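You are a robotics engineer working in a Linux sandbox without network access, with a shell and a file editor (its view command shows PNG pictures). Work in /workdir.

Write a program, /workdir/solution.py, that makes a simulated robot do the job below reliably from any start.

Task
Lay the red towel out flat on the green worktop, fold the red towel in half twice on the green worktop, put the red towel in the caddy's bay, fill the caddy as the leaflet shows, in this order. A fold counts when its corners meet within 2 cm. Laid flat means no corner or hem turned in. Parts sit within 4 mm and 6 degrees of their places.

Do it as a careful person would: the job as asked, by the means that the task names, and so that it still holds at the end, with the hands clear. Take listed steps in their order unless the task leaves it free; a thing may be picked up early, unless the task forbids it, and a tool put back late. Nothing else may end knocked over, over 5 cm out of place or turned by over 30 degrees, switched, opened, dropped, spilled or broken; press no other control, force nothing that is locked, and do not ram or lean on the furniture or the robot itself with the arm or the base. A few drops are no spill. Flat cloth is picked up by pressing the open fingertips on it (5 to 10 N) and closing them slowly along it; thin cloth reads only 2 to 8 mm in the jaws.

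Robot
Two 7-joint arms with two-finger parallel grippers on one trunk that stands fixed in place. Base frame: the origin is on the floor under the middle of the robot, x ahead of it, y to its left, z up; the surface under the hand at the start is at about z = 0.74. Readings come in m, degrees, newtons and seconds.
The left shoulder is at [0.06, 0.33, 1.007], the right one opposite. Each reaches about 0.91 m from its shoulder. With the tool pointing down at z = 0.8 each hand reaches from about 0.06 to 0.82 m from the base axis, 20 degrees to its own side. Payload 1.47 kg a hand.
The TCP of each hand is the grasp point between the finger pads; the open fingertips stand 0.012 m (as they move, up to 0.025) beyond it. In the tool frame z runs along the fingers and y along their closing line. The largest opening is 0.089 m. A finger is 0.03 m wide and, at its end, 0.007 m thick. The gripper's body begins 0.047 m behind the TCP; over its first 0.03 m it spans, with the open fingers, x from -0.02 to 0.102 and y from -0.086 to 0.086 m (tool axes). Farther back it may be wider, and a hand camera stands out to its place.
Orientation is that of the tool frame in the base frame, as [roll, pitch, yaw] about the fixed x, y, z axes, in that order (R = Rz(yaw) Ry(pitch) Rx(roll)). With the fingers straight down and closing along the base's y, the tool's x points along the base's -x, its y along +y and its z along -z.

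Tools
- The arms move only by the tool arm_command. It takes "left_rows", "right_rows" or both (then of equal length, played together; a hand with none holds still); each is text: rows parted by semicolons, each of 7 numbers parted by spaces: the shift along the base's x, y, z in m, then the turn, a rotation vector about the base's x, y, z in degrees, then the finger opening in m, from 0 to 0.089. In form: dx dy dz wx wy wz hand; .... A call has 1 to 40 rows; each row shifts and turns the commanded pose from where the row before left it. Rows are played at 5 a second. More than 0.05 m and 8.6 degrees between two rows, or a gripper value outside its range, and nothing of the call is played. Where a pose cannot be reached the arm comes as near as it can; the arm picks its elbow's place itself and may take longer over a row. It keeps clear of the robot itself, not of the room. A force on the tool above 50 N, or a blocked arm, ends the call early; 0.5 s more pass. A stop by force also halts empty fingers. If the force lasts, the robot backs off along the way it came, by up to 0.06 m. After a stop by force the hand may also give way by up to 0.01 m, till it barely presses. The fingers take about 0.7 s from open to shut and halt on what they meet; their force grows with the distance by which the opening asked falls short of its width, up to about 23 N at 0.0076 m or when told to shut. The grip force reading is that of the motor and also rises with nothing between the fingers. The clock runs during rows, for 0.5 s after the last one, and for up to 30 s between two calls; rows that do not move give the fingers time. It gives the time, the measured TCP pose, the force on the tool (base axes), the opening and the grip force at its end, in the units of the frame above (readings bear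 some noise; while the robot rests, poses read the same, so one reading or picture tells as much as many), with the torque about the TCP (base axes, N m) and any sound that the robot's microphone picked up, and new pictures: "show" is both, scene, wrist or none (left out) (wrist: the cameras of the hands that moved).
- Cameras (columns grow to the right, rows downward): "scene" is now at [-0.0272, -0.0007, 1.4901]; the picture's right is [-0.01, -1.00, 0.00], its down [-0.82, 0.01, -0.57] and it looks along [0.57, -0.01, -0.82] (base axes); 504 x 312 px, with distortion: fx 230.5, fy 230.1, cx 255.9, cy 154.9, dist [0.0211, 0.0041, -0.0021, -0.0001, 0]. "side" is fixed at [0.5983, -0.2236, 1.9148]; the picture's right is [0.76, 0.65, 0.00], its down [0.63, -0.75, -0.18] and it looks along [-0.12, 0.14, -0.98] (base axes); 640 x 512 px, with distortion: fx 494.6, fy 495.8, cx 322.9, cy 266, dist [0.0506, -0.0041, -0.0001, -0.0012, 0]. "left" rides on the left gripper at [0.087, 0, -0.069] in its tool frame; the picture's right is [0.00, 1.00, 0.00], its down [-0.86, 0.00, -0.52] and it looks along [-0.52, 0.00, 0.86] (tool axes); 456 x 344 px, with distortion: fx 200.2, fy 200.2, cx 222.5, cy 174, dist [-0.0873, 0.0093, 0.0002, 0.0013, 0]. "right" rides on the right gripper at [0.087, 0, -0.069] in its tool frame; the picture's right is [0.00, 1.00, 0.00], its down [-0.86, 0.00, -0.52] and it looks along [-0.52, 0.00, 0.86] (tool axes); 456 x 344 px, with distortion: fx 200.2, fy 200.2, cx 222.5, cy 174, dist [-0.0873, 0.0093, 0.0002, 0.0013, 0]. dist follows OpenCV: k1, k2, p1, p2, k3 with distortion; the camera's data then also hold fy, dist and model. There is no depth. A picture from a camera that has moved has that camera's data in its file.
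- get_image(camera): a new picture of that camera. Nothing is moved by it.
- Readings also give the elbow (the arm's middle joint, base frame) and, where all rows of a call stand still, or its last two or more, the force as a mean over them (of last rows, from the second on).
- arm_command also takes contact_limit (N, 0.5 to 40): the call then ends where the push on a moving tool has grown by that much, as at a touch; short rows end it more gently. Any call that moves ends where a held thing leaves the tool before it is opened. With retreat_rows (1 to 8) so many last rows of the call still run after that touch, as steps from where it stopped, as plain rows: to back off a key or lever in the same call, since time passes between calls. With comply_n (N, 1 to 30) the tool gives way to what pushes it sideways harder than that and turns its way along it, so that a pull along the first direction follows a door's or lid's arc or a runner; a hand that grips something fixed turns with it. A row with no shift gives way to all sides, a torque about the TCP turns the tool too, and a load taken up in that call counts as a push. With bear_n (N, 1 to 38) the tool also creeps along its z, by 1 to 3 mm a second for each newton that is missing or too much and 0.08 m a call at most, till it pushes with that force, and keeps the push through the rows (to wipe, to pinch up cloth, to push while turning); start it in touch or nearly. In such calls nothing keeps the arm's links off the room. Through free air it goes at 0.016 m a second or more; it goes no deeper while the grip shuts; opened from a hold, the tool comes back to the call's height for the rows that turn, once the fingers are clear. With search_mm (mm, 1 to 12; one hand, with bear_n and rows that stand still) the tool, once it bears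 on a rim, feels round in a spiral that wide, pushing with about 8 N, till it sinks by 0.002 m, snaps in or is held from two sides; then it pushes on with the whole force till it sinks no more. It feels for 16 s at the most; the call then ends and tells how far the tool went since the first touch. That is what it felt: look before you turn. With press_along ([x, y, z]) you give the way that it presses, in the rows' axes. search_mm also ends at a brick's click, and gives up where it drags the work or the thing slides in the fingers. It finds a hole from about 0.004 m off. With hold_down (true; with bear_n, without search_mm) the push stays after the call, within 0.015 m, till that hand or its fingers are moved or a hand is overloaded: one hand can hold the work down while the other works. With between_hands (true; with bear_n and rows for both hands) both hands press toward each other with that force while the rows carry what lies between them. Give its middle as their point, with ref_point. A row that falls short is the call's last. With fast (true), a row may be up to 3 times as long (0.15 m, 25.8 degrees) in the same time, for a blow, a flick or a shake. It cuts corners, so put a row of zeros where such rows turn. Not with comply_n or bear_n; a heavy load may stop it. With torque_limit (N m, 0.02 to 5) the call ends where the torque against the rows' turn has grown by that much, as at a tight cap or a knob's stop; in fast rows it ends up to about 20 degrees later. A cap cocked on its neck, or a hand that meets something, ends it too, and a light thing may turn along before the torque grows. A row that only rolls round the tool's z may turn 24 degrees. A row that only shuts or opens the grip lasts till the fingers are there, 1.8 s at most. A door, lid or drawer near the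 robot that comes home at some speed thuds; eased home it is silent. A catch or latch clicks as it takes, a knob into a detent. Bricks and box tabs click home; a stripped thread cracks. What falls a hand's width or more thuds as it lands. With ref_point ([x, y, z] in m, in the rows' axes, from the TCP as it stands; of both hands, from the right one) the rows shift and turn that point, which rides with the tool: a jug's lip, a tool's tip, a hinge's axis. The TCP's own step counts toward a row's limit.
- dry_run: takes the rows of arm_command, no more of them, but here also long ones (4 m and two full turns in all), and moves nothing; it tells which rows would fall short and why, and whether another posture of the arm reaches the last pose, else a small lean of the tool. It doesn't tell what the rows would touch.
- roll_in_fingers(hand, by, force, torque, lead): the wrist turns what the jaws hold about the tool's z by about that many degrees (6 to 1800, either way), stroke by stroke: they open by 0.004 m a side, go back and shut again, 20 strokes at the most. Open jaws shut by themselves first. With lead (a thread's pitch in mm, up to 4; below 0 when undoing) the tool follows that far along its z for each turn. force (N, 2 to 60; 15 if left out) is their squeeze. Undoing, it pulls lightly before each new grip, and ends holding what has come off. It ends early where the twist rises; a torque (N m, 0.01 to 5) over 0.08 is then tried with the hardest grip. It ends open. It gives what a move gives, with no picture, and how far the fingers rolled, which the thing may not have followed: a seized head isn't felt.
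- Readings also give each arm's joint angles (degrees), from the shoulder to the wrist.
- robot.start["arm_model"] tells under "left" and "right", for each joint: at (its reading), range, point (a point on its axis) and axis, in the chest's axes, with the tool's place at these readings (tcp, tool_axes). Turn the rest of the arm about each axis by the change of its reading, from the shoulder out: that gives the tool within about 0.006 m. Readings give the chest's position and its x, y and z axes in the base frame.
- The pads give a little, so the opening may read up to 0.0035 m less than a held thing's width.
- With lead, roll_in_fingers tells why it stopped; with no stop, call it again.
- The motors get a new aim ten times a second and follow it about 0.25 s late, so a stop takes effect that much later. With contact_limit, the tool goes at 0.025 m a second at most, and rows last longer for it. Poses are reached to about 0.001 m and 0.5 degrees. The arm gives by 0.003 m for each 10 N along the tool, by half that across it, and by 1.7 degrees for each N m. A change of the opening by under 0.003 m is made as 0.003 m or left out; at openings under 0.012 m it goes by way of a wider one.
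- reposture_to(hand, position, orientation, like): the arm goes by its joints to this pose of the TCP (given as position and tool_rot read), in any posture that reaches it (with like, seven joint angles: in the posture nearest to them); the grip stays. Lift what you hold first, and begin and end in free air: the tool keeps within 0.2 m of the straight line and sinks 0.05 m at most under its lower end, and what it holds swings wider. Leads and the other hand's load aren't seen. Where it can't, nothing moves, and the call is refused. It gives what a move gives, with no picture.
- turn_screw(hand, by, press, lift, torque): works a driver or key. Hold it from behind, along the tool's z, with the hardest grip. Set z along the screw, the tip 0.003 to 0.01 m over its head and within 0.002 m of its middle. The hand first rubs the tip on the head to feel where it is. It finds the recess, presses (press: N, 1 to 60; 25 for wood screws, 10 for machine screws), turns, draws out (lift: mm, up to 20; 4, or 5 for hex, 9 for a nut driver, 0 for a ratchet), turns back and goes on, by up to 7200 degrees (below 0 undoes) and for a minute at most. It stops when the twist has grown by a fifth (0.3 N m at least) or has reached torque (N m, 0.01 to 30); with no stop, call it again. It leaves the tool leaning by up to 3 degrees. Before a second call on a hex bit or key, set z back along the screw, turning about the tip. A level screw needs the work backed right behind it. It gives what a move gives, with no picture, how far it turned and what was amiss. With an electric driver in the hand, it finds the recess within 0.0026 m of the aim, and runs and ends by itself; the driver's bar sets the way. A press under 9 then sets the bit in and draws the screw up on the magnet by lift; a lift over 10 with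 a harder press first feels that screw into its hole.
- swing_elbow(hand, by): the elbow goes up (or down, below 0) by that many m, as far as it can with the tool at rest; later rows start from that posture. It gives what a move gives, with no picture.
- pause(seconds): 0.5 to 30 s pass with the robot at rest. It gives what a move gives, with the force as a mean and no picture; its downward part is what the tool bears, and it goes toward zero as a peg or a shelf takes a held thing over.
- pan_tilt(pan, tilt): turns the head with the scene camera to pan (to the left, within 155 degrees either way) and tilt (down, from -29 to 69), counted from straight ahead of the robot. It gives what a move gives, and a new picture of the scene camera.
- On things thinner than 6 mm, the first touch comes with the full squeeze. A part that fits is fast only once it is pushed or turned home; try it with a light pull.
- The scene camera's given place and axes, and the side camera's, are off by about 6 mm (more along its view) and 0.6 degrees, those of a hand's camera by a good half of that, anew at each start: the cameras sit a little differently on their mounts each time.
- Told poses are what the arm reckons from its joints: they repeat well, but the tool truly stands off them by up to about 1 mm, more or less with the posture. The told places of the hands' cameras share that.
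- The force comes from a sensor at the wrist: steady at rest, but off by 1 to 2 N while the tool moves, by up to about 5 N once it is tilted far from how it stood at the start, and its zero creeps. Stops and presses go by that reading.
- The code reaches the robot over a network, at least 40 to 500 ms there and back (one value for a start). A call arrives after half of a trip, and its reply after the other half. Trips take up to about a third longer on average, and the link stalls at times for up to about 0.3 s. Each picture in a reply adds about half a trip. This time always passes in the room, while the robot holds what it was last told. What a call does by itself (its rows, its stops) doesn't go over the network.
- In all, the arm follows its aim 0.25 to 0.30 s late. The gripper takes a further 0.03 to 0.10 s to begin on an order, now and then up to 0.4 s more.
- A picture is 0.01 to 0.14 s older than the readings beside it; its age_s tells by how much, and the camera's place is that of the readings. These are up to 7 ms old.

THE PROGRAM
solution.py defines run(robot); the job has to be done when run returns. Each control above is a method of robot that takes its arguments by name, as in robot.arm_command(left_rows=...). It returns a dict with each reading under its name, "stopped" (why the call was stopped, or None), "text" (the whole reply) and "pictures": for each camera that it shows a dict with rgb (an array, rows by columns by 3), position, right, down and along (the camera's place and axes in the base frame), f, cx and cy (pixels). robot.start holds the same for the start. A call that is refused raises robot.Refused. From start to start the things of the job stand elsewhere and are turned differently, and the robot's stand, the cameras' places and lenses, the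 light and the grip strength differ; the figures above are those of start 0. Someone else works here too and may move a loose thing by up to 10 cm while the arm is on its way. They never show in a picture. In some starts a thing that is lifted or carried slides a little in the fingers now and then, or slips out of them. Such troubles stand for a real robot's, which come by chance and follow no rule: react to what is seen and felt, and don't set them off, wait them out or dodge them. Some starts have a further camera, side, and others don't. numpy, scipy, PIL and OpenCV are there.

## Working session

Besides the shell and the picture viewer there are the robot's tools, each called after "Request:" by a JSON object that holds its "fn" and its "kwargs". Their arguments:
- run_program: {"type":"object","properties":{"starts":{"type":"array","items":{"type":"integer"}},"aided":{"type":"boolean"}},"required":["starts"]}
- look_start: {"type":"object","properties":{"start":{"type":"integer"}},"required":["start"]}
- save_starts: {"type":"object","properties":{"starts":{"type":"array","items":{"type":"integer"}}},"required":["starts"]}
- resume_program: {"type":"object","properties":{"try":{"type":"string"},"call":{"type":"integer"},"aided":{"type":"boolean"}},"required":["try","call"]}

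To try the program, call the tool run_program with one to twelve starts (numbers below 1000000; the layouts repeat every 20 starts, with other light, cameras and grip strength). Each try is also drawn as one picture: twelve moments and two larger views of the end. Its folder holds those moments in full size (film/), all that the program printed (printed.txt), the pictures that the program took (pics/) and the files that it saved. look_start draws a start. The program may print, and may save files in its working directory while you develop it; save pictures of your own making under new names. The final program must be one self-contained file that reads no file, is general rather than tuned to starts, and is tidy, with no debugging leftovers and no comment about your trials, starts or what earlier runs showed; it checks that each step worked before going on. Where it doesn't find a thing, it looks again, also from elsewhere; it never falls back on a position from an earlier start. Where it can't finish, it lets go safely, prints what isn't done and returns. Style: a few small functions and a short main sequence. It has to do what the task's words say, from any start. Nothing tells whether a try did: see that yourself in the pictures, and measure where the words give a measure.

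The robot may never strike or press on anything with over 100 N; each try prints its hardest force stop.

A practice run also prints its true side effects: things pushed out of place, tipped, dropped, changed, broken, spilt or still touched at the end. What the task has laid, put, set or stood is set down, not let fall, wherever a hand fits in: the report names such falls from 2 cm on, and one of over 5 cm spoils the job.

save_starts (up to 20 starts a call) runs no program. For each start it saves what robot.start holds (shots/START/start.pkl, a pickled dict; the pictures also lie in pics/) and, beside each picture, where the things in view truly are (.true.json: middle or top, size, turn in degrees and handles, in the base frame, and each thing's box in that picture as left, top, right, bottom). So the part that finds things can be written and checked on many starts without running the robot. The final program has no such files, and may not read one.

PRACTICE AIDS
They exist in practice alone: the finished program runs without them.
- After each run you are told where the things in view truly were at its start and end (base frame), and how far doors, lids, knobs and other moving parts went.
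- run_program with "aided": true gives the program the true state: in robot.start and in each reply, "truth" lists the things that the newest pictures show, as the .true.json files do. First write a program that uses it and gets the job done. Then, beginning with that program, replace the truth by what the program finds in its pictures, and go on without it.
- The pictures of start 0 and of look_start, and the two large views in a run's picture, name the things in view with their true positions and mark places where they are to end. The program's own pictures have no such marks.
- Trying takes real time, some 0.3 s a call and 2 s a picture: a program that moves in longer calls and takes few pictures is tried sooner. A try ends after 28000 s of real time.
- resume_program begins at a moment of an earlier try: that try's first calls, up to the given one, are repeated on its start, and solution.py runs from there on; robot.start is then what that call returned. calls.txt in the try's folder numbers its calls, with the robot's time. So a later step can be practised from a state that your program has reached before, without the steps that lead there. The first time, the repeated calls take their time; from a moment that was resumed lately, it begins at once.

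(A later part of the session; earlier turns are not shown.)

```bash
cd /workdir; cat src/h_fill.py src/z_main.py src/e_scene.py src/d_items.py
```

```text
# ---------------------------------------------------------------- filling the caddy

OVER_ITEMS = 0.95


def survey_items(arms, room, index):
    """The caddy and the condiments, looking on from further places until the one that is due is found."""
    spots = [(0.17, 0.45, 0), (0.2, 0.2, 0), (0.2, 0.33, 90), (0.12, 0.3, 0), (0.22, 0.7, 0)]
    views = []
    for x, y, heading in spots:
        views.append(look_from(arms, RIGHT, (room.front + x, room.right + y), 0.44, heading))
        if len(views) < 2:
            continue
        caddy = locate_caddy(arms, room, views, range(index, 4))
        done = [(item, Place(np.append(hole, HOLE_FLOOR), UP)) for item, hole in zip(LEAFLET_ORDER[:index], on_caddy(caddy, HOLES))]
        loose = [(item, find_item(views[-2:], room, caddy, item)) for item in LEAFLET_ORDER[index:]]
        if loose[0][1]:
            return Scene(room, caddy, done + [pair for pair in loose if pair[1]])
    raise Failed(f"the {LEAFLET_ORDER[index].name} was not found")


def best_grip(scene, item, xy, z, liked):
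    """The pose for the fingers round a standing item whose heading leaves the hand the most room."""
    poses = [pose(xy, z + item.grip, heading, 2 * item.radius + 0.022) for heading in range(-180, 190, 10)]
    return max((p for p in poses if wrist_allows(RIGHT, p)),
               key=lambda p: min(clearance(scene, p, but=item), 0.03) - 3e-5 * abs(p[3] - liked))


def aim_at_hole(arms, scene, index, seat):
    """The seating pose, corrected by a close look at the hole, or None if the hole is not there."""
    travel(arms, RIGHT, changed(seat, z=OVER_ITEMS, opening=OPEN), OVER_ITEMS)
    plan = Plan(arms.look(RIGHT), seat[:2] - 0.06, seat[:2] + 0.06, RIM, 0.0005)
    hole = seat[:2]
    for margin in (0.005, 0.0012):
        hole = climb(lambda xy: hole_contrast(plan, xy, index, margin), hole, margin)
    log('hole', hole, hole - seat[:2], hole_contrast(plan, hole, index, 0.002))  #DEV
    return changed(seat, hole - seat[:2]) if hole_contrast(plan, hole, index, 0.002) > 7 else None


def aim_at_item(arms, scene, item, grip):
    """The gripping pose, corrected by a close look from above, or None if the item does not stand there."""
    travel(arms, RIGHT, changed(grip, z=grip[2] + 0.256 - item.height, opening=OPEN), OVER_ITEMS)
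    place = find_item([arms.look(RIGHT)], scene.room, scene.caddy, item, grip[:2])
    if place is None or length(place.foot[:2] - grip[:2]) > 0.012:
        return None
    return changed(grip, place.foot[:2] - grip[:2])


def pick_up(arms, scene, item, grip):
    grip = aim_at_item(arms, scene, item, grip)
    return grip is not None and not arms.move({RIGHT: [changed(grip, (0, 0, 0.06))]}) and close_on(arms, item, grip)


def close_on(arms, item, grip):
    arms.move({RIGHT: [grip]}, step=0.01, contact_limit=6)
    if arms.at(RIGHT)[2] > grip[2] + 0.006:
        return False
    arms.move({RIGHT: [changed(arms.at(RIGHT), opening=0)]}, rest=1)
    return holds(arms, item)


def holds(arms, item):
    return 1.4 * item.radius < arms.width(RIGHT) < 2 * item.radius + 0.004


def carrying_path(scene, item, start, goal):
    """The shortest way that keeps clear of the other things and over the worktop; a high one if no low one does."""
    def room_along(path):
        poses = np.vstack([np.linspace(a, b, 8) for a, b in zip([start] + path, path)])
        return min(min(clearance(scene, p, item, item), p[0] - scene.room.front - 0.025) for p in poses)

    middle = (start + goal) / 2
    detours = sorted(grid((-0.12, -0.12), (0.13, 0.13), 0.04).reshape(-1, 2), key=length)
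    paths = [[changed(middle, d, heading=h), goal] for d in detours for h in (middle[3], goal[3], start[3])]
    least = min(0.008, room_along([start]), clearance(scene, goal, item, item)) - 0.001
    high = [changed(p, z=HOLE_FLOOR + 0.17 + item.grip) for p in (start, goal)] + [goal]
    return next((path for path in paths if room_along(path) > least), high)


def lower_into_hole(arms, item, seat):
    """Lower the held item till it rests, feeling for the hole if it meets the rim; tells whether it is in."""
    def inside():
        return holds(arms, item) and arms.at(RIGHT)[2] < seat[2] + 0.02

    arms.move({RIGHT: [changed(seat, (0, 0, 0.034))]})
    arms.move({RIGHT: [changed(seat, (0, 0, -0.004))]}, step=0.008, contact_limit=4)
    if holds(arms, item) and not inside():
        arms.play({RIGHT: [[0] * 7] * 3}, bear_n=8, search_mm=5)
    if inside() and arms.at(RIGHT)[2] > seat[2] + 0.003:
        arms.move({RIGHT: [changed(arms.at(RIGHT), z=seat[2] - 0.002)]}, step=0.008, contact_limit=8)
    return inside()


def let_go(arms, item):
    here = changed(arms.at(RIGHT), opening=2 * item.radius + 0.022)
    arms.move({RIGHT: [here]}, rest=2)
    arms.move({RIGHT: [changed(here, -0.07 * attitude(here).apply(UP))]}, step=0.025)


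def set_down(arms, item, p):
    """Put the held item on what lies under a pose."""
    if not arms.move({RIGHT: [changed(p, (0, 0, 0.025))]}, step=0.02):
        arms.move({RIGHT: [changed(p, (0, 0, -0.008))]}, step=0.008, contact_limit=3)
    let_go(arms, item)


def move_to_hole(arms, scene, index):
    """One go at taking a standing item to its hole; tells whether it was felt to go in and is seen there."""
    item, place = scene.places[index]
    seat = best_grip(scene, item, on_caddy(scene.caddy, HOLES[index]), HOLE_FLOOR, 110)
    seat = aim_at_hole(arms, scene, index, seat)
    if seat is None or not pick_up(arms, scene, item, best_grip(scene, item, place.foot, place.foot[2], seat[3])):
        let_go(arms, item)
        return False
    taken, seat = arms.at(RIGHT), changed(seat, opening=0)
    start, goal = (changed(p, z=RIM + 0.014 + item.grip) for p in (taken, seat))
    path = carrying_path(scene, item, start, goal)
    log('path', np.array(path)[:, :4].round(3).tolist())  #DEV
    arms.move({RIGHT: [start] + path}, step=0.02)
    seated = holds(arms, item) and lower_into_hole(arms, item, seat)
    if holds(arms, item) and not seated:
        arms.move({RIGHT: path[::-1] + [start]}, step=0.02)
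        set_down(arms, item, taken)
    else:
        let_go(arms, item)
    return seated and aim_at_item(arms, scene, item, seat) is not None


def lying_grips(item, place):
    """Poses for the fingers round a lying item, each with its distance from the foot, its lean toward it and its turn."""
    way = place.axis[:2]
    for lean, turn in ((28, 0), (18, 0), (0, 0), (0, 180), (15, 180), (-15, 0), (-15, 180)):
        for up in item.height * np.array([0.5, 0.4, 0.6, 0.25]):
            xy = place.foot[:2] + way * (up + lean / 3000)
            grip = pose(xy, place.foot[2] + 0.008, turnable(RIGHT, xy, bearing(way) + turn), 2 * item.radius + 0.014, -way * lean)
            if reachable(RIGHT, grip) and (lean < 18 or up > 0.3 * item.height):
                yield grip, up, lean, turn


def stand_up(arms, scene, index):
    """Set a lying item upright on the free worktop; from a tight place it is first only laid there."""
    item, place = scene.places[index]
    grips = [(min(clearance(scene, grip, but=item), 0.006), grip, *more) for grip, *more in lying_grips(item, place)]
    room, grip, up, lean, turn = max(grips, key=lambda g: g[0], default=[-1] * 5)
    log('stand_up', room, grip, up, lean, turn)  #DEV
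    if room < -0.012:
        raise Failed(f"the {item.name} lies where the hand does not fit")
    travel(arms, RIGHT, changed(grip, (0, 0, 0.1)), 1.0)
    arms.move({RIGHT: [changed(grip, (0, 0, 0.04))]}, 0.02)
    if not close_on(arms, item, grip):
        return let_go(arms, item)
    spot = np.array([max(scene.room.front + 0.16, 0.44), free_from(scene) + 0.1])
    facing = azimuth(RIGHT, spot)
    heading = facing + np.copysign(turn * 0.6, grip[3] - facing)
    laid = pose(spot, TABLE + item.radius + 0.008, heading, 0, turned(grip[4:6], heading - grip[3]))
    path = [changed(p, z=0.96, opening=0) for p in (grip, laid)] + [changed(laid, z=0.88)]
    if lean >= 18:
        laid = pose(spot, TABLE + up + 0.008, facing, 0, unit(facing) * (90 - lean))
        path.append(changed(laid, z=0.88))
    arms.move({RIGHT: [in_reach(RIGHT, p) for p in path]}, step=0.03)
    set_down(arms, item, laid) if holds(arms, item) else let_go(arms, item)


def is_seated(scene, index):
    item, place = scene.places[index]
    return place.axis[2] > 0.5 and length(place.foot[:2] - on_caddy(scene.caddy, HOLES[index])) < 0.006


def fill_hole(arms, room, index):
    for _ in range(8):
        scene = survey_items(arms, room, index)
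        item, place = scene.places[index]
        log('fill', item.name, place, arms.things.get(item.name, {}).get('centre'), scene.caddy)  #DEV
        if place.axis[2] < 0.5:
            stand_up(arms, scene, index)
        elif is_seated(scene, index) or move_to_hole(arms, scene, index):
            return
    raise Failed(f"the {item.name} did not go into its hole")


# ---------------------------------------------------------------- the job

def run(robot):
    arms, scene = Arms(robot), None
    to_do = ["lay the towel flat, fold it twice and put it in the bay"] + [f"put the {item.name} in its hole" for item in LEAFLET_ORDER]
    try:
        scene = get_ready(arms)
        put_towel_away(arms, scene)
        to_do.pop(0)
        for index in range(len(LEAFLET_ORDER)):
            fill_hole(arms, scene.room, index)
            to_do.pop(0)
        park(arms, RIGHT)
        print("The job is done.")
    except Failed as failure:
        print(f"Stopped, since {failure}. Not done: {'; '.join(to_do) or 'take the hand away'}.")
        if scene:
            with suppress(Failed):
                let_everything_go(arms, scene)


# ---------------------------------------------------------------- keeping clear, looking about

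def shell(low, high):
    """Points on the faces of a box, about 2 cm apart."""
    axes = [np.linspace(a, b, int((b - a) / 0.02) + 2) for a, b in zip(low, high)]
    points = np.stack(np.meshgrid(*axes), -1).reshape(-1, 3)
    return points[(np.isclose(points, low) | np.isclose(points, high)).any(1)]


HAND_BODY = np.vstack([shell((-0.02, -0.086, -0.077), (0.102, 0.086, -0.047)),
                       shell((-0.05, -0.06, -0.15), (0.115, 0.06, -0.077))])


def hand_points(p, load=None):
    half = max(p[6] / 2, load.radius if load else 0)
    finger = np.array([[x, half + y, z] for x in (-0.015, 0.015) for y, z in ((0.008, 0.015), (0.012, -0.015), (0.03, -0.045))])
    points = [HAND_BODY, finger, finger * [1, -1, 1]]
    if load:
        points.append(surface([(0, load.radius), (0.04, load.radius)], Place(load.grip * UP, -UP)))
    return attitude(p).apply(np.vstack(points)) + p[:3]


def clearance(scene, p, load=None, but=None):
    """The gap between the hand with its load and the walls, leaflet, caddy and condiments other than one."""
    room, points = scene.room, hand_points(p, load)
    x, y, z = points.T
    leaflet = [0.94 * (room.leaflet_foot - x) + 0.34 * (z - TABLE), y - room.leaflet_left, room.right + 0.1 - y, z - TABLE - 0.27]
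    local = turned(points[:, :2] - scene.caddy[:2], -scene.caddy[2])
    caddy, stowed = [*(abs(local) - CADDY_HALF).T, z - RIM], [*(abs(local - BAY) - BAY_HALF + 0.02).T, z - RIM - 0.02]
    gaps = [y - room.right, room.left - y, room.leaflet_foot + 0.2 - x, *(np.max(sides, axis=0) for sides in (leaflet, caddy, stowed))]
    for item, place in scene.places:
        if item is not but:
            up = np.clip((points - place.foot) @ place.axis, 0, item.height - item.radius)
            gaps.append(length(points - place.foot - np.outer(up, place.axis)) - item.radius)
    return np.min(gaps)


def wrist_allows(hand, p):
    return abs(p[3] - azimuth(hand, p)) < 168


def viewpoint(hand, xy, height, heading=0.0):
    """The pose whose camera sees this place from above, at this height over the worktop."""
    way = unit(heading)
    for lean in (20, 12, 4, -4, -12):
        back = 0.087 - 0.0015 * lean + height * np.tan(np.radians(lean - 15))
        p = pose(xy - way * back, TABLE + height - 0.095, heading, OPEN, way * lean)
        if wrist_out(hand, p) > 0.15:
            break
    return in_reach(hand, p)


def go_to_rest(arms, hands):
    arms.move({hand: [in_reach(hand, changed(arms.at(hand), z=1.1)), changed(REST[hand], z=1.15, heading=arms.at(hand)[3], lean=(0, 0))]
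               for hand in hands})
    for hand in hands:
        arms.unwind(hand, REST[hand])


def travel(arms, hand, goal, over):
    """Go to a pose: up, across at no less than a height, and down; by way of the rest pose if the arm winds up."""
    def falls_short():
        start = arms.at(hand)
        return arms.move({hand: [in_reach(hand, changed(p, z=max(start[2], goal[2], over))) for p in (start, goal)] + [goal]})

    if falls_short() or arms.twisted(hand):
        log('RECOVER', hand)  #DEV
        go_to_rest(arms, [hand])
        if falls_short():
            raise Failed(f"the {hand} hand did not get to its place")


def look_from(arms, hand, xy, height, heading=0.0, over=0.95):
    travel(arms, hand, viewpoint(hand, np.asarray(xy, float), height, heading), over)
    return arms.look(hand)


Scene = namedtuple("Scene", "room caddy places")
REST = {LEFT: pose((0.33, 0.3), 1.27, 0, OPEN, (20, 0)), RIGHT: pose((0.33, -0.33), 1.27, 0, OPEN, (20, 0))}


def park(arms, hand):
    travel(arms, hand, in_reach(hand, pose((0.38, 1.1 * SHOULDER[hand][1]), 1.12, 0, OPEN)), 0.95)


def get_ready(arms):
    """Bring both hands to rest above the worktop, cameras forward, survey it and check the cameras."""
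    go_to_rest(arms, REST)
    views = {hand: arms.look(hand) for hand in REST}
    room = find_room(views.values())
    scene = Scene(room, locate_caddy(arms, room, [views[RIGHT]]), [])
    log(scene)  #DEV
    for hand in REST:
        calibrate(arms, scene, hand)
    return scene


def locate_caddy(arms, room, views=(), empty=range(4)):
    spots = [(room.front + x, room.right + y) for x, y in ((0.17, 0.45), (0.22, 0.35), (0.2, 0.55))]
    for view in chain(views, (look_from(arms, RIGHT, spot, 0.42) for spot in spots)):
        caddy = find_caddy(view, room, empty)
        if caddy is not None:
            return caddy
    raise Failed("the caddy was not found")


def calibrate(arms, scene, hand):
    """Find where the hand's camera sits, from its fingertips against the bare worktop."""
    for x, y in ((0.2, 0.0), (0.26, 0.05), (0.23, -0.03)):
        spot = (scene.room.front + x, free_from(scene) + 0.1 + y)
        travel(arms, hand, in_reach(hand, pose(spot, 0.86, 0, OPEN)), 1.05)
        shift, contrast = camera_shift(arms.look(hand), arms.width(hand))
        log('shift', hand, shift * 1000, contrast)  #DEV
        if contrast > 0.3 and length(shift) < 0.015:
            arms.camera_shift[hand] = shift
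            break
    park(arms, hand)


def free_from(scene):
    """The y from which the worktop, to the left of the caddy and the leaflet, is free for the towel."""
    return max(on_caddy(scene.caddy, box(*CADDY_HALF))[:, 1].max() + 0.04, scene.room.leaflet_left + 0.08)


# ---------------------------------------------------------------- finding the condiments

def worktop_nearby(plan, layer):
    """What a layer reads on the bare worktop round each cell."""
    bare = (abs(plan.red) < 0.09) & (abs(plan.red + plan.blue) < 0.13) & (plan.light > -0.6)
    return ndimage.uniform_filter(np.where(bare, layer, 0), 70) / (ndimage.uniform_filter(bare * 1.0, 70) + 1e-3)


def is_red(plan):
    return ramp(plan.red, 0.35, 0.85)


def is_yellow(plan):
    return ramp(-plan.blue, 0.15, 0.6) * ramp(plan.red, 0.7, 0.5)


def is_black(plan):
    return ramp(worktop_nearby(plan, plan.light) - plan.light, 0.2, 0.6) * ramp(plan.red, 0.35, 0.2)


def is_silvery(plan):
    pale = plan.red + plan.blue
    return ramp(pale, worktop_nearby(plan, pale) + 0.04, 0.2) * ramp(plan.red, 0.28, 0.2) * ramp(plan.light, -0.7, -0.4)


# A part is a colour test and a convex profile of (height, radius) pairs; grip is the TCP's height over the foot.
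Item = namedtuple("Item", "name radius height grip parts")
BOTTLE = [(0.001, 0.018), (0.005, 0.0235), (0.099, 0.0235), (0.131, 0.0173)]
NOZZLE = [(0.131, 0.007), (0.156, 0.002)]
POT = [(0.001, 0.0185), (0.058, 0.0185)]
CAP = [(0.068, 0.019), (0.083, 0.013)]
LEAFLET_ORDER = (
    Item("ketchup bottle", 0.0235, 0.156, 0.114, [(is_red, NOZZLE), (is_red, BOTTLE)]),
    Item("mustard bottle", 0.0235, 0.156, 0.114, [(is_yellow, NOZZLE), (is_yellow, BOTTLE)]),
    Item("salt pot", 0.019, 0.083, 0.068, [(is_silvery, CAP), (is_silvery, POT)]),
    Item("pepper pot", 0.019, 0.083, 0.068, [(is_silvery, CAP), (is_black, POT)]),
)
Place = namedtuple("Place", "foot axis")


def surface(profile, place):
    """Points on the rings of a profile that is set on a place."""
    first = np.cross(place.axis, [1, 0, 0] if abs(place.axis[2]) > 0.5 else UP)
    frame = np.array([first, np.cross(place.axis, first)]) / length(first)
    return np.vstack([place.foot + height * place.axis + circle(radius) @ frame for height, radius in profile])


def ground_under(caddy, xy, radius=0.0):
    """Height of what a thing of this radius rests on: the worktop, the towel in the bay, the rack or a hole's floor."""
    local = turned(xy - caddy[:2], -caddy[2])
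    if (abs(local) > CADDY_HALF).any():
        return TABLE
    if local[0] < RACK_EDGE:
        return HOLE_FLOOR + 0.004
    in_hole = (length(HOLES - local) < 0.006) & (np.array(HOLE_RADII) > radius)
    return HOLE_FLOOR if radius and in_hole.any() else RIM


def item_colours(plan, room, caddy, item):
    """For each part, +1 where its colour shows, -1 where another does, and 0 where that tells nothing."""
    x, y = np.moveaxis(plan.xy, -1, 0)
    beyond = (x < room.front + 0.01) | (x > room.leaflet_foot - 0.012) | (y < room.right + 0.012)
    over_caddy = (abs(turned(plan.xy - caddy[:2], -caddy[2])) < CADDY_HALF + 0.02).all(-1)
    doubtful = {is_red: over_caddy & (plan.red < 1.15), is_yellow: False, is_silvery: beyond, is_black: beyond}
    colours = [(np.nan_to_num(2 * test(plan) - 1), doubtful[test]) for test, _ in item.parts]
    return [np.where(doubt, np.minimum(colour, 0), colour) for colour, doubt in colours]


def silhouette_match(plan, colours, item, place):
    """For each part, the sum of its colour over its silhouette, and the silhouette's area."""
    hulls = [plan.cells(plan.shadow(surface(profile, place))) for _, profile in item.parts]
    low = np.maximum(np.vstack(hulls).min(0).astype(int) - 2, 0)
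    window = tuple(slice(a, max(a, b)) for a, b in zip(low, np.vstack(hulls).max(0).astype(int) + 3))
    covered = np.zeros(plan.seen[window].shape)
    sums = np.zeros((len(hulls), 2))
    for index, hull in enumerate(hulls if covered.size else []):
        mask = np.zeros(covered.shape, np.uint8)
        cv2.fillConvexPoly(mask, cv2.convexHull(np.int32((hull - low)[:, ::-1] * 16)), 255, cv2.LINE_AA, 4)
        share = np.maximum(mask / 255 - covered, 0)
        covered += share
        sums[index] = np.sum(share * colours[index][window]), np.sum(share * plan.seen[window])
    return sums


def item_guesses(plan, colours, item):
    """Rough middles of the item, standing (x, y) and lying (x, y, bearing), from the patches of its colours."""
    patches = ndimage.binary_opening(np.max(colours, axis=0) > 0, iterations=4)
    for patch in [p for p in blobs(patches, 400) if (colours[0][p] > 0).sum() > 150][:5]:
        seen_at = plan.xy[patch].mean(0)
        standing, lying = (seen_at + (plan.eye[:2] - seen_at) * up / (plan.eye[2] - TABLE) for up in (0.55 * item.height, item.radius))
        way = bearing(np.linalg.svd(plan.xy[patch] - seen_at, full_matrices=False)[2][0])
        yield from (standing, np.append(lying, way), np.append(lying, way + 180))


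def find_item(views, room, caddy, item, guess=None):
    """The item's place, standing or lying, or None; with a guess it is only sought there."""
    def place_of(v):
        if len(v) == 2:
            return Place(np.append(v, ground_under(caddy, v, item.radius)), UP)
        foot = v[:2] - unit(v[2]) * item.height / 2
        return Place(np.append(foot, ground_under(caddy, v[:2]) + item.radius), np.append(unit(v[2]), 0))

    def match(v):
        return sum(silhouette_match(plan, c, item, place_of(v)) for plan, c in zip(plans, colours))

    def convincing(sums):
        if guess is not None:
            return (sums[:, 0] > 0.4 * sums[:, 1] + 200).any()
        return sums[:, 0].sum() > 0.4 * sums[:, 1].sum() and sums[-1, 0] > 0.15 * sums[-1, 1] + 20

    window = [(room.front - 0.08, room.right - 0.06), (room.leaflet_foot + 0.1, room.leaflet_left + 0.35)]
    plans = [Plan(view, *(window if guess is None else (guess[:2] - 0.16, guess[:2] + 0.16))) for view in views]
    colours = [item_colours(plan, room, caddy, item) for plan in plans]
    guesses = [guess] if guess is not None else [g for plan, c in zip(plans, colours) for g in item_guesses(plan, c, item)]
    fits = [climb(lambda v: match(v)[:, 0].sum() / 1000, g, np.array([0.008, 0.008, 8])[:len(g)]) for g in guesses]
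    log('item', item.name, [(v.round(3).tolist(), match(v).round().tolist()) for v in sorted(fits, key=lambda v: -match(v)[:, 0].sum())[:3]])  #DEV
    fits = [v for v in fits if convincing(match(v))]
    return place_of(max(fits, key=lambda v: match(v)[:, 0].sum())) if fits else None
```

```bash
cd /workdir; grep -n -E '^(fill|item|hole|stand_up|FAILED)' runs/050_start51/log.txt | cut -c1-260 | tail -32; echo; grep -n -E '^(fill|item|hole|stand_up|FAILED)' runs/050_start67/log.txt | cut -c1-260 | tail -36; cat runs/050_start{51,67}/printed.txt
```

```text
179:item ketchup bottle [([0.389, -0.424], [[741.0, 934.0], [4702.0, 9154.0]]), ([0.389, -0.424], [[743.0, 934.0], [4700.0, 9155.0]]), ([0.383, -0.462, 262.181], [[-556.0, 676.0], [493.0, 14171.0]])]
180:item mustard bottle [([0.405, -0.586], [[911.0, 911.0], [12404.0, 13383.0]]), ([0.405, -0.586], [[910.0, 910.0], [12403.0, 13399.0]]), ([0.406, -0.641, 270.058], [[71.0, 768.0], [8091.0, 14746.0]])]
181:item salt pot [([0.506, -0.452], [[2376.0, 3487.0], [1110.0, 2281.0]]), ([0.506, -0.453], [[2373.0, 3488.0], [1111.0, 2284.0]]), ([0.506, -0.453], [[2375.0, 3487.0], [1110.0, 2284.0]])]
182:item pepper pot [([0.497, -0.594], [[2031.0, 3753.0], [2638.0, 3484.0]]), ([0.497, -0.594], [[2021.0, 3752.0], [2648.0, 3482.0]]), ([0.502, -0.616, -76.064], [[32.0, 2566.0], [754.0, 5410.0]])]
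183:fill ketchup bottle Place(foot=array([ 0.389, -0.424,  0.74 ]), axis=array([0., 0., 1.])) [0.387, -0.423, 0.818] [  0.401  -0.219 264.452]
188:hole [ 0.491 -0.325] [-0.003  0.003] 19.950100217698953
191:item ketchup bottle [([0.387, -0.423], [[955.0, 960.0], [5742.0, 6515.0]])]
203:item ketchup bottle [([0.491, -0.325], [[981.0, 989.0], [4771.0, 6778.0]])]
211:item mustard bottle [([0.405, -0.586], [[897.0, 897.0], [12361.0, 13407.0]]), ([0.405, -0.586], [[895.0, 895.0], [12362.0, 13404.0]]), ([0.405, -0.641, 269.446], [[72.0, 769.0], [8052.0, 14698.0]])]
212:item salt pot [([0.506, -0.452], [[2367.0, 3487.0], [1039.0, 2286.0]]), ([0.506, -0.453], [[2365.0, 3491.0], [1041.0, 2286.0]]), ([0.506, -0.452], [[2368.0, 3493.0], [1037.0, 2288.0]])]
213:item pepper pot [([0.497, -0.594], [[2016.0, 3753.0], [2642.0, 3485.0]]), ([0.497, -0.594], [[2017.0, 3755.0], [2639.0, 3490.0]]), ([0.502, -0.616, -76.628], [[-20.0, 2568.0], [759.0, 5407.0]])]
214:fill mustard bottle Place(foot=array([ 0.405, -0.586,  0.74 ]), axis=array([0., 0., 1.])) [0.404, -0.585, 0.818] [  0.401  -0.219 264.412]
219:hole [ 0.419 -0.32 ] [-0.005  0.001] 19.52375478975341
222:item mustard bottle [([0.403, -0.585], [[954.0, 957.0], [6259.0, 6509.0]])]
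234:item mustard bottle [([0.42, -0.32], [[1007.0, 1014.0], [6488.0, 6906.0]])]
242:item salt pot [([0.506, -0.452], [[2269.0, 3489.0], [1006.0, 2278.0]]), ([0.506, -0.452], [[2269.0, 3491.0], [1006.0, 2278.0]]), ([0.506, -0.452], [[2270.0, 3489.0], [1004.0, 2281.0]])]
243:item pepper pot [([0.497, -0.594], [[2143.0, 3753.0], [2656.0, 3478.0]]), ([0.497, -0.594], [[2150.0, 3755.0], [2648.0, 3480.0]]), ([0.501, -0.616, -77.085], [[90.0, 2561.0], [751.0, 5417.0]])]
244:fill salt pot Place(foot=array([ 0.506, -0.452,  0.74 ]), axis=array([0., 0., 1.])) [0.503, -0.452, 0.781] [  0.401  -0.219 264.495]
249:hole [ 0.349 -0.314] [-0.005  0.   ] 20.03763784257343
254:item salt pot [([0.503, -0.449], [[1739.0, 1969.0], [-397.0, 732.0]])]
269:item salt pot [([0.348, -0.314], [[907.0, 2030.0], [189.0, 684.0]])]
278:item salt pot [([0.344, -0.312], [[2413.0, 3517.0], [-954.0, 1742.0]]), ([0.344, -0.312], [[2406.0, 3518.0], [-948.0, 1742.0]]), ([0.557, -0.791, 84.849], [[0.0, 19.0], [0.0, 0.0]])]
279:item pepper pot [([0.497, -0.594], [[2177.0, 3755.0], [2689.0, 3494.0]]), ([0.497, -0.594], [[2183.0, 3759.0], [2683.0, 3498.0]]), ([0.343, -0.313], [[2438.0, 3518.0], [-1278.0, 1741.0]])]
284:item salt pot [([0.344, -0.31], [[2677.0, 3508.0], [-838.0, 1883.0]]), ([0.344, -0.31], [[2677.0, 3510.0], [-845.0, 1881.0]]), ([0.497, -0.595], [[2272.0, 3453.0], [-1958.0, 2281.0]])]
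285:item pepper pot [([0.496, -0.592], [[2360.0, 3448.0], [1190.0, 2234.0]]), ([0.496, -0.592], [[2361.0, 3447.0], [1188.0, 2231.0]]), ([0.343, -0.31], [[2687.0, 3508.0], [-1395.0, 1878.0]])]
289:item salt pot [([0.343, -0.311], [[2806.0, 3473.0], [-744.0, 1355.0]]), ([0.343, -0.311], [[2815.0, 3474.0], [-755.0, 1356.0]]), ([0.497, -0.597], [[2327.0, 3597.0], [-2426.0, 2851.0]])]
290:item pepper pot [([0.496, -0.593], [[2446.0, 3587.0], [1796.0, 2783.0]]), ([0.496, -0.593], [[2446.0, 3585.0], [1794.0, 2785.0]]), ([0.496, -0.592, 290.6], [[2135.0, 2296.0], [-379.0, 5369.0]])]
294:item salt pot [([0.342, -0.313], [[2300.0, 3796.0], [-966.0, 3000.0]]), ([0.342, -0.313], [[2299.0, 3792.0], [-968.0, 3001.0]]), ([0.342, -0.312], [[2298.0, 3794.0], [-969.0, 3001.0]])]
295:item pepper pot [([0.497, -0.594], [[1344.0, 1823.0], [1156.0, 1470.0]]), ([0.498, -0.597, 288.578], [[1171.0, 1182.0], [42.0, 2684.0]]), ([0.547, -0.631, 167.91], [[816.0, 1003.0], [-1195.0, 1195.0]])]

226:fill salt pot Place(foot=array([ 0.445, -0.472,  0.74 ]), axis=array([0., 0., 1.])) [0.444, -0.472, 0.781] [  0.341  -0.242 269.056]
232:hole [ 0.299 -0.341] [-0.003 -0.001] 19.701505758649233
239:item salt pot [([0.446, -0.47], [[1550.0, 1962.0], [-591.0, 731.0]])]
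258:item salt pot [([0.349, -0.46, 181.097], [[1347.0, 1601.0], [4645.0, 5547.0]]), ([0.348, -0.46, 181.904], [[1296.0, 1610.0], [4694.0, 5545.0]]), ([0.349, -0.461, -3.102], [[780.0, 1402.0], [5173.0, 5613.0]])]
259:item pepper pot [([0.33, -0.525], [[2812.0, 3687.0], [1989.0, 2932.0]]), ([0.33, -0.525], [[2809.0, 3687.0], [1990.0, 2932.0]]), ([0.332, -0.499, 85.502], [[1884.0, 1922.0], [-747.0, 5563.0]])]
260:fill salt pot Place(foot=array([ 0.39 , -0.46 ,  0.759]), axis=array([-1.   , -0.019,  0.   ])) [0.351, -0.461, 0.759] [  0.341  -0.242 268.98 ]
261:stand_up 0.006 [  0.362  -0.46    0.767   1.097 -14.997  -0.287   0.052] 0.0332 -15 180
277:item salt pot [([0.432, 0.122, 119.802], [[781.0, 1272.0], [2495.0, 3017.0]]), ([0.436, 0.116, 300.383], [[347.0, 1119.0], [2901.0, 3216.0]]), ([0.425, 0.103], [[992.0, 1936.0], [360.0, 2041.0]])]
278:item pepper pot [([0.33, -0.526], [[2540.0, 3691.0], [2235.0, 2950.0]]), ([0.33, -0.526], [[2534.0, 3692.0], [2241.0, 2948.0]]), ([0.328, -0.546, 262.285], [[494.0, 2419.0], [30.0, 5367.0]])]
279:fill salt pot Place(foot=array([0.453, 0.086, 0.759]), axis=array([-0.497,  0.868,  0.   ])) [0.434, 0.112, 0.759] [  0.341  -0.242 269.009]
280:stand_up 0.006 [  0.428   0.131   0.767 119.802  13.916 -24.297   0.052] 0.0415 28 0
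298:item salt pot [([0.452, 0.122], [[1539.0, 1981.0], [1055.0, 2240.0]]), ([0.458, 0.145, 73.933], [[887.0, 1462.0], [1516.0, 2686.0]]), ([0.455, 0.136, 253.987], [[262.0, 1313.0], [2112.0, 2884.0]])]
299:item pepper pot [([0.33, -0.526], [[2537.0, 3691.0], [2185.0, 2954.0]]), ([0.33, -0.526], [[2538.0, 3690.0], [2182.0, 2955.0]]), ([0.328, -0.547, 262.907], [[492.0, 2421.0], [-70.0, 5364.0]])]
300:fill salt pot Place(foot=array([0.452, 0.122, 0.74 ]), axis=array([0., 0., 1.])) [0.446, 0.11, 0.781] [  0.341  -0.242 268.935]
306:hole [ 0.299 -0.341] [-0.003 -0.001] 19.36201843483328
309:item salt pot [([0.45, 0.108], [[1918.0, 1971.0], [560.0, 771.0]])]
318:item salt pot [([0.452, 0.122], [[1556.0, 1985.0], [1003.0, 2253.0]]), ([0.458, 0.145, 73.815], [[909.0, 1467.0], [1479.0, 2680.0]]), ([0.455, 0.135, 253.718], [[242.0, 1319.0], [2116.0, 2883.0]])]
319:item pepper pot [([0.33, -0.526], [[2591.0, 3690.0], [2147.0, 2935.0]]), ([0.33, -0.526], [[2591.0, 3689.0], [2147.0, 2935.0]]), ([0.327, -0.546, 262.669], [[503.0, 2413.0], [-131.0, 5371.0]])]
320:fill salt pot Place(foot=array([0.452, 0.122, 0.74 ]), axis=array([0., 0., 1.])) [0.446, 0.11, 0.781] [  0.341  -0.242 268.876]
325:hole [ 0.299 -0.341] [-0.003 -0.001] 19.695606850637063
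329:item salt pot [([0.45, 0.108], [[1911.0, 1969.0], [532.0, 775.0]])]
338:item salt pot [([0.452, 0.122], [[1568.0, 1982.0], [1112.0, 2241.0]]), ([0.458, 0.144, 73.624], [[943.0, 1459.0], [1556.0, 2688.0]]), ([0.455, 0.135, 254.046], [[330.0, 1314.0], [2146.0, 2883.0]])]
339:item pepper pot [([0.33, -0.526], [[2581.0, 3689.0], [2144.0, 2943.0]]), ([0.33, -0.526], [[2576.0, 3687.0], [2148.0, 2941.0]]), ([0.328, -0.546, 262.916], [[507.0, 2416.0], [-108.0, 5367.0]])]
340:fill salt pot Place(foot=array([0.452, 0.122, 0.74 ]), axis=array([0., 0., 1.])) [0.446, 0.11, 0.781] [  0.341  -0.242 268.958]
345:hole [ 0.299 -0.341] [-0.003 -0.001] 19.539643221129246
349:item salt pot [([0.45, 0.107], [[1908.0, 1971.0], [564.0, 778.0]])]
359:item salt pot [([0.452, 0.122], [[1504.0, 1983.0], [1029.0, 2247.0]]), ([0.458, 0.145, 73.738], [[899.0, 1464.0], [1448.0, 2687.0]]), ([0.455, 0.135, 253.14], [[157.0, 1317.0], [2157.0, 2878.0]])]
360:item pepper pot [([0.33, -0.526], [[2540.0, 3683.0], [2168.0, 2943.0]]), ([0.33, -0.526], [[2545.0, 3685.0], [2163.0, 2942.0]]), ([0.328, -0.546, 262.784], [[493.0, 2415.0], [-91.0, 5368.0]])]
361:fill salt pot Place(foot=array([0.452, 0.122, 0.74 ]), axis=array([0., 0., 1.])) [0.446, 0.11, 0.781] [  0.341  -0.242 268.99 ]
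367:hole [ 0.3   -0.341] [-0.002 -0.   ] 19.595333647079343
371:item salt pot [([0.451, 0.108], [[1915.0, 1969.0], [582.0, 777.0]])]
380:item salt pot [([0.452, 0.122], [[1552.0, 1980.0], [986.0, 2237.0]]), ([0.458, 0.145, 73.409], [[897.0, 1463.0], [1474.0, 2684.0]]), ([0.455, 0.135, 253.666], [[269.0, 1311.0], [2068.0, 2880.0]])]
381:item pepper pot [([0.33, -0.526], [[2599.0, 3686.0], [2140.0, 2941.0]]), ([0.33, -0.526], [[2599.0, 3684.0], [2140.0, 2939.0]]), ([0.328, -0.547, 262.789], [[504.0, 2415.0], [-138.0, 5367.0]])]
382:fill salt pot Place(foot=array([0.452, 0.122, 0.74 ]), axis=array([0., 0., 1.])) [0.446, 0.11, 0.781] [  0.341  -0.242 268.961]
387:hole [ 0.299 -0.341] [-0.003 -0.001] 19.76803354634462
391:item salt pot [([0.45, 0.108], [[1908.0, 1966.0], [575.0, 771.0]])]
Stopped, since the salt pot was not found. Not done: put the salt pot in its hole; put the pepper pot in its hole.
Stopped, since the salt pot did not go into its hole. Not done: put the salt pot in its hole; put the pepper pot in its hole.
```

```bash
cd /workdir; cat src/b_view.py src/c_room.py; cat dev/mm.py
```

```text
# ---------------------------------------------------------------- pictures

MOUNT = np.array([0.0868, 0.0, -0.07])
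CAMERA_AXES = np.array([[0, 1, 0], [-0.856, 0, -0.517], [-0.517, 0, 0.856]])


class View:
    """A hand camera's picture, with colours told against the worktop's green."""

    def __init__(self, picture, shift, opening):
        self.picture = picture
        self.tool_axes = CAMERA_AXES.T @ np.array([picture["right"], picture["down"], picture["along"]])
        self.eye = picture["position"] + shift @ self.tool_axes
        rgb = cv2.GaussianBlur(picture["rgb"].astype(np.float32), (0, 0), 0.7) + 3
        tones = np.log(np.dstack([rgb[..., 0] / rgb[..., 1], rgb[..., 2] / rgb[..., 1], rgb.mean(-1)]))
        green = (abs(tones[..., 0] + tones[..., 1] + 0.38) < 0.13) & (abs(tones[..., 1] + 0.26) < 0.18) & (tones[..., 2] > 3.5)
        worktop = np.median(tones[green], axis=0) if green.sum() > 500 else np.array([-0.1, -0.26, 4.8], np.float32)
        self.tones = tones - worktop
        self.clear = np.ones(green.shape, np.uint8)
        self.clear[199:] = 0
        if opening > 0.085:
            self.clear[:300, 165:280] = 1
        elif opening < 0.01:
            self.clear[:286, :145] = self.clear[:286, 300:] = self.clear[:260, :180] = self.clear[:260, 265:] = 1

    def pixels(self, points):
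        p = self.picture
        rays = np.asarray(points, float) - self.eye
        depth = np.maximum(rays @ p["along"], 1e-6)
        x, y = rays @ p["right"] / depth, rays @ p["down"] / depth
        k1, k2, p1, p2, k3 = p["dist"]
        r2 = np.minimum(x * x + y * y, 4)
        radial = 1 + r2 * (k1 + r2 * (k2 + r2 * k3))
        columns = p["f"] * (x * radial + 2 * p1 * x * y + p2 * (r2 + 2 * x * x)) + p["cx"]
        rows = p["fy"] * (y * radial + p1 * (r2 + 2 * y * y) + 2 * p2 * x * y) + p["cy"]
        return np.array([rows, columns])



class Plan:
    """A view redrawn as a map of a level plane; what the camera does not see is NaN."""

    def __init__(self, view, low, high, z=TABLE, step=0.001):
        self.low, self.z, self.step, self.eye = np.array(low), z, step, view.eye
        self.xy = grid(low, high, step)
        rows, columns = view.pixels(np.dstack([self.xy, np.full(self.xy.shape[:2], z)])).astype(np.float32)
        tones = cv2.remap(view.tones, columns, rows, cv2.INTER_LINEAR)
        self.seen = cv2.remap(view.clear, columns, rows, cv2.INTER_NEAREST) > 0
        tones[~self.seen] = np.nan
        self.red, self.blue, self.light = np.moveaxis(tones, -1, 0)

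    def cells(self, xy):
        return (np.asarray(xy) - self.low) / self.step

    def sample(self, layer, xy):
        return ndimage.map_coordinates(layer, np.moveaxis(self.cells(xy), -1, 0), order=1, cval=np.nan, output=float)

    def shadow(self, points):
        """Where points in space are seen on the plane."""
        return self.eye[:2] + (points[:, :2] - self.eye[:2]) * (self.eye[2] - self.z) / (self.eye[2] - points[:, 2:])


def grid(low, high, step):
    return np.stack(np.meshgrid(np.arange(low[0], high[0], step), np.arange(low[1], high[1], step), indexing="ij"), -1)


def circle(radius, count=24):
    return radius * unit(np.linspace(0, 360, count, endpoint=False)).T


def box(half_x, half_y):
    return np.array([[1, 1], [-1, 1], [-1, -1], [1, -1], [1, 1]]) * [half_x, half_y]


def ramp(values, zero, one):
    return np.clip((values - zero) / (one - zero), 0, 1)


def blobs(mask, least):
    """The connected parts of a mask that have at least so many cells, the largest first."""
    labels, _ = ndimage.label(mask)
    sizes = np.bincount(labels.ravel())[1:]
    return [labels == index + 1 for index in np.argsort(-sizes) if sizes[index] >= least]


def outline(corners, count):
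    return np.concatenate([np.linspace(a, b, count + 2)[1:-1] for a, b in zip(corners, corners[1:])])


def climb(score, start, steps):
    """The parameters near the start that give the highest score."""
    simplex = np.vstack([np.zeros(len(start)), np.eye(len(start))])
    found = optimize.minimize(lambda v: -score(start + v * steps), simplex[0], method="Nelder-Mead",
                              options={"initial_simplex": simplex, "xatol": 0.02, "fatol": 1e-3})
    return start + found.x * steps


def finger_edges(opening, margin):
    """Points round the silhouette of both open fingertips, in the tool frame."""
    front, back, tip = 0.016 + margin, 0.0132 + margin, 0.0097 + margin
    inner, outer = opening / 2 - margin, opening / 2 + 0.0075 + margin
    edge = outline(np.array([[front, outer, -0.004], [front, outer, tip], [front, inner, tip],
                             [-back, inner, tip], [-back, inner, -0.008]]), 8)
    return np.vstack([edge, edge * [1, -1, 1]])


def camera_shift(view, opening):
    """How far the camera sits from its told place, from where it sees the fingertips, and how clearly it does."""
    def contrast(shift, margin):
        inside, outside = (view.pixels(view.eye + (finger_edges(opening, m) - MOUNT - shift) @ view.tool_axes)
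                           for m in (-margin, margin))
        return np.mean(ndimage.map_coordinates(shade, outside, order=1) - ndimage.map_coordinates(shade, inside, order=1))

    shade = np.exp(view.tones[..., 2])
    shift = np.zeros(3)
    for margin in (0.005, 0.002, 0.0007):
        shift = climb(lambda s: contrast(s, margin), shift, margin)
    return shift, contrast(shift, 0.002)


# ---------------------------------------------------------------- worktop and caddy

Room = namedtuple("Room", "front right left leaflet_foot leaflet_left")
RIM, HOLE_FLOOR = TABLE + 0.034, TABLE + 0.006
CADDY_HALF = np.array([0.137, 0.142])
RACK_EDGE = 0.062
BAY, BAY_HALF = np.array([-0.034, 0.0]), np.array([0.096, 0.135])
HOLES = np.array([[0.0992, 0.1037], [0.0992, 0.0327], [0.0992, -0.0374], [0.0992, -0.1037]])
HOLE_RADII = (0.0242, 0.0242, 0.0195, 0.0195)


def find_room(views):
    """The worktop's front and ends and the leaflet's foot, from the green in views of both halves."""
    plans = [Plan(view, (0.1, -0.95), (1.0, 0.95), step=0.004) for view in views]
    green = np.any([ndimage.gaussian_filter(np.nan_to_num(abs(p.red) + abs(p.blue), nan=1), 1) < 0.14 for p in plans], axis=0)
    green = np.any(blobs(ndimage.binary_opening(green, iterations=2), 400) or [green], axis=0)
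    x, y = plans[0].xy[:, 0, 0], plans[0].xy[0, :, 1]
    across = green.sum(0) > 25
    if across.sum() < 150:
        raise Failed("the worktop was not found")
    right, left = y[across][[0, -1]]
    front, backs = np.percentile(x[green.argmax(0)][across], 10), x[-1 - green[::-1].argmax(0)]
    before_leaflet = across & (abs(y - right - 0.38) < 0.19) & (abs(backs - front - 0.35) < 0.06)
    if not before_leaflet.any():
        raise Failed("the leaflet was not found")
    foot = np.percentile(backs[before_leaflet], 75)
    beside_leaflet = green[abs(x - foot - 0.04) < 0.012].any(0) & (y > right + 0.35)
    return Room(front, right, left, foot, y[beside_leaflet.argmax()])


def on_caddy(caddy, points):
    """Base-frame places of points given in the frame of the caddy, which is [x, y, yaw]."""
    return caddy[:2] + turned(points, caddy[2])


def caddy_template(yaw, step):
    """Weights that are positive on the caddy's rack and rim, negative in its holes and round it."""
    cells = turned(grid((-0.22, -0.22), (0.22 + step / 2,) * 2, step), -yaw)
    outside = (abs(cells) - CADDY_HALF).max(-1)
    holes = np.any([length(cells - hole) < radius for hole, radius in zip(HOLES, HOLE_RADII)], axis=0)
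    wood = (outside < 0) & ((outside > -0.007) | (cells[..., 0] > RACK_EDGE))
    weights = np.where(holes, -2.0, wood * 1.0) - 0.7 * ((outside > 0.003) & (outside < 0.02))
    return np.float32(weights / weights.clip(0).sum())


def step_up(plan, layer, low, high, usual):
    """How much a layer rises from some points to others; one strong rise counts as 1."""
    return np.nansum(np.tanh((plan.sample(layer, high) - plan.sample(layer, low)) / usual))


def hole_contrast(plan, xy, index, margin):
    return step_up(plan, plan.light, xy + circle(HOLE_RADII[index] - margin), xy + circle(HOLE_RADII[index] + margin), 0.6)


def caddy_contrast(plan, caddy, margin, empty):
    """How well the caddy's outer edge and its empty holes lie on edges in the plan."""
    outside, inside = (on_caddy(caddy, outline(box(*CADDY_HALF + m), 16)) for m in (margin, -margin))
    holes = on_caddy(caddy, HOLES)
    return 0.5 * step_up(plan, plan.red, outside, inside, 0.3) + sum(hole_contrast(plan, holes[i], i, margin) for i in empty)


def find_caddy(view, room, empty=range(4)):
    """The caddy's place, or None."""
    coarse = Plan(view, (room.front - 0.15, room.right), (room.front + 0.5, room.right + 1.0), RIM, 0.004)
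    wood = (abs(coarse.red - 0.39) < 0.14) & (abs(coarse.blue + 0.12) < 0.15) & (coarse.light > -0.5)
    wood = np.float32(wood & (coarse.xy[..., 0] > room.front - 0.03))
    matches = np.array([cv2.matchTemplate(wood, caddy_template(yaw, 0.004), cv2.TM_CCORR) for yaw in range(0, 360, 4)])
    turn, *cell = np.unravel_index(matches.argmax(), matches.shape)
    log('caddy match', matches.max())  #DEV
    if matches.max() < 0.3:
        return None
    caddy = np.array([*(coarse.low + 0.22 + np.array(cell) * 0.004), 4.0 * turn])
    fine = Plan(view, caddy[:2] - 0.22, caddy[:2] + 0.22, RIM)
    for margin in (0.004, 0.0015):
        caddy = climb(lambda c: caddy_contrast(fine, c, margin, empty), caddy, np.array([1, 1, 300]) * margin)
    return caddy
# mm.py run start cols calls : hand pictures (pNNN) and scene snaps (hNNN) in one sheet
import sys,os,pickle,cv2,numpy as np
ims=[]; cols=int(sys.argv[1])
for spec in sys.argv[2:]:
    run,ss,cs=spec.split(':')
    for s in ss.split(','):
      for c in cs.split(','):
        d=f'runs/{int(run):03d}_start{s}/'; c=int(c)
        if os.path.exists(d+f'p{c:03d}.pkl'): im=pickle.load(open(d+f'p{c:03d}.pkl','rb'))['pic']['rgb'][30:300,60:400,::-1].copy()
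        elif os.path.exists(d+f'h{c:03d}.png'): im=cv2.resize(cv2.imread(d+f'h{c:03d}.png')[50:265,120:390],(340,270),interpolation=cv2.INTER_CUBIC)
        else: im=np.zeros((270,340,3),np.uint8)
        cv2.putText(im,f'{s}:{c}',(3,14),0,0.5,(0,255,255),1); ims.append(im)
while len(ims)%cols: ims.append(ims[0]*0)
cv2.imwrite('view/a.png',np.vstack([np.hstack(ims[i:i+cols]) for i in range(0,len(ims),cols)]))
```

```bash
cd /workdir; grep -n -E 'look|^fill|^stand' runs/050_start67/log.txt | sed -n '/^25[0-9]:/,/^31[0-9]:/p' | cut -c1-60; grep -n look runs/050_start51/log.txt | tail -9 | cut -c1-40; grep -l stand_up runs/*/log.txt
```

```text
253:#197 look right [[444, -272, 749], [436, -272, 747], [44
256:#200 look right [[444, -272, 749], [436, -272, 747], [44
260:fill salt pot Place(foot=array([ 0.39 , -0.46 ,  0.759])
261:stand_up 0.006 [  0.362  -0.46    0.767   1.097 -14.997 
273:#212 look right [[444, -272, 749], [436, -272, 747], [44
275:#214 look right [[444, -272, 749], [436, -272, 747], [44
279:fill salt pot Place(foot=array([0.453, 0.086, 0.759]), a
280:stand_up 0.006 [  0.428   0.131   0.767 119.802  13.916 
294:#228 look right [[444, -272, 749], [436, -272, 747], [44
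296:#230 look right [[444, -272, 749], [436, -272, 747], [44
300:fill salt pot Place(foot=array([0.452, 0.122, 0.74 ]), a
305:#235 look right [[444, -272, 749], [436, -272, 747], [44
308:#237 look right [[444, -272, 749], [436, -272, 747], [44
314:#242 look right [[444, -272, 749], [436, -272, 747], [44
240:#192 look right [[504, -246, 751], [
248:#196 look right [[504, -246, 751], [
253:#200 look right [[504, -246, 751], [
268:#213 look right [[498, -251, 751], [
273:#217 look right [[498, -251, 751], [
276:#220 look right [[498, -251, 751], [
282:#223 look right [[498, -251, 751], [
287:#225 look right [[498, -251, 751], [
292:#227 look right [[498, -251, 751], [
runs/020_start0/log.txt
runs/020_start10/log.txt
runs/020_start2/log.txt
runs/050_start67/log.txt
```

```bash
cd /workdir; python3 - <<'E'
import pickle,cv2,numpy as np
ims=[]
for s,c in ((67,197),(67,200),(67,212),(67,214),(67,237),(51,213)):
    d=pickle.load(open(f'runs/050_start{s}/p{c:03d}.pkl','rb')); im=d['pic']['rgb'][...,::-1].copy()
    cv2.putText(im,f'{s}:{c}',(3,14),0,0.5,(0,255,255),1); ims.append(im)
cv2.imwrite('view/a.png',np.vstack([np.hstack(ims[:3]),np.hstack(ims[3:])]))
E
```

```text
(no output)
```

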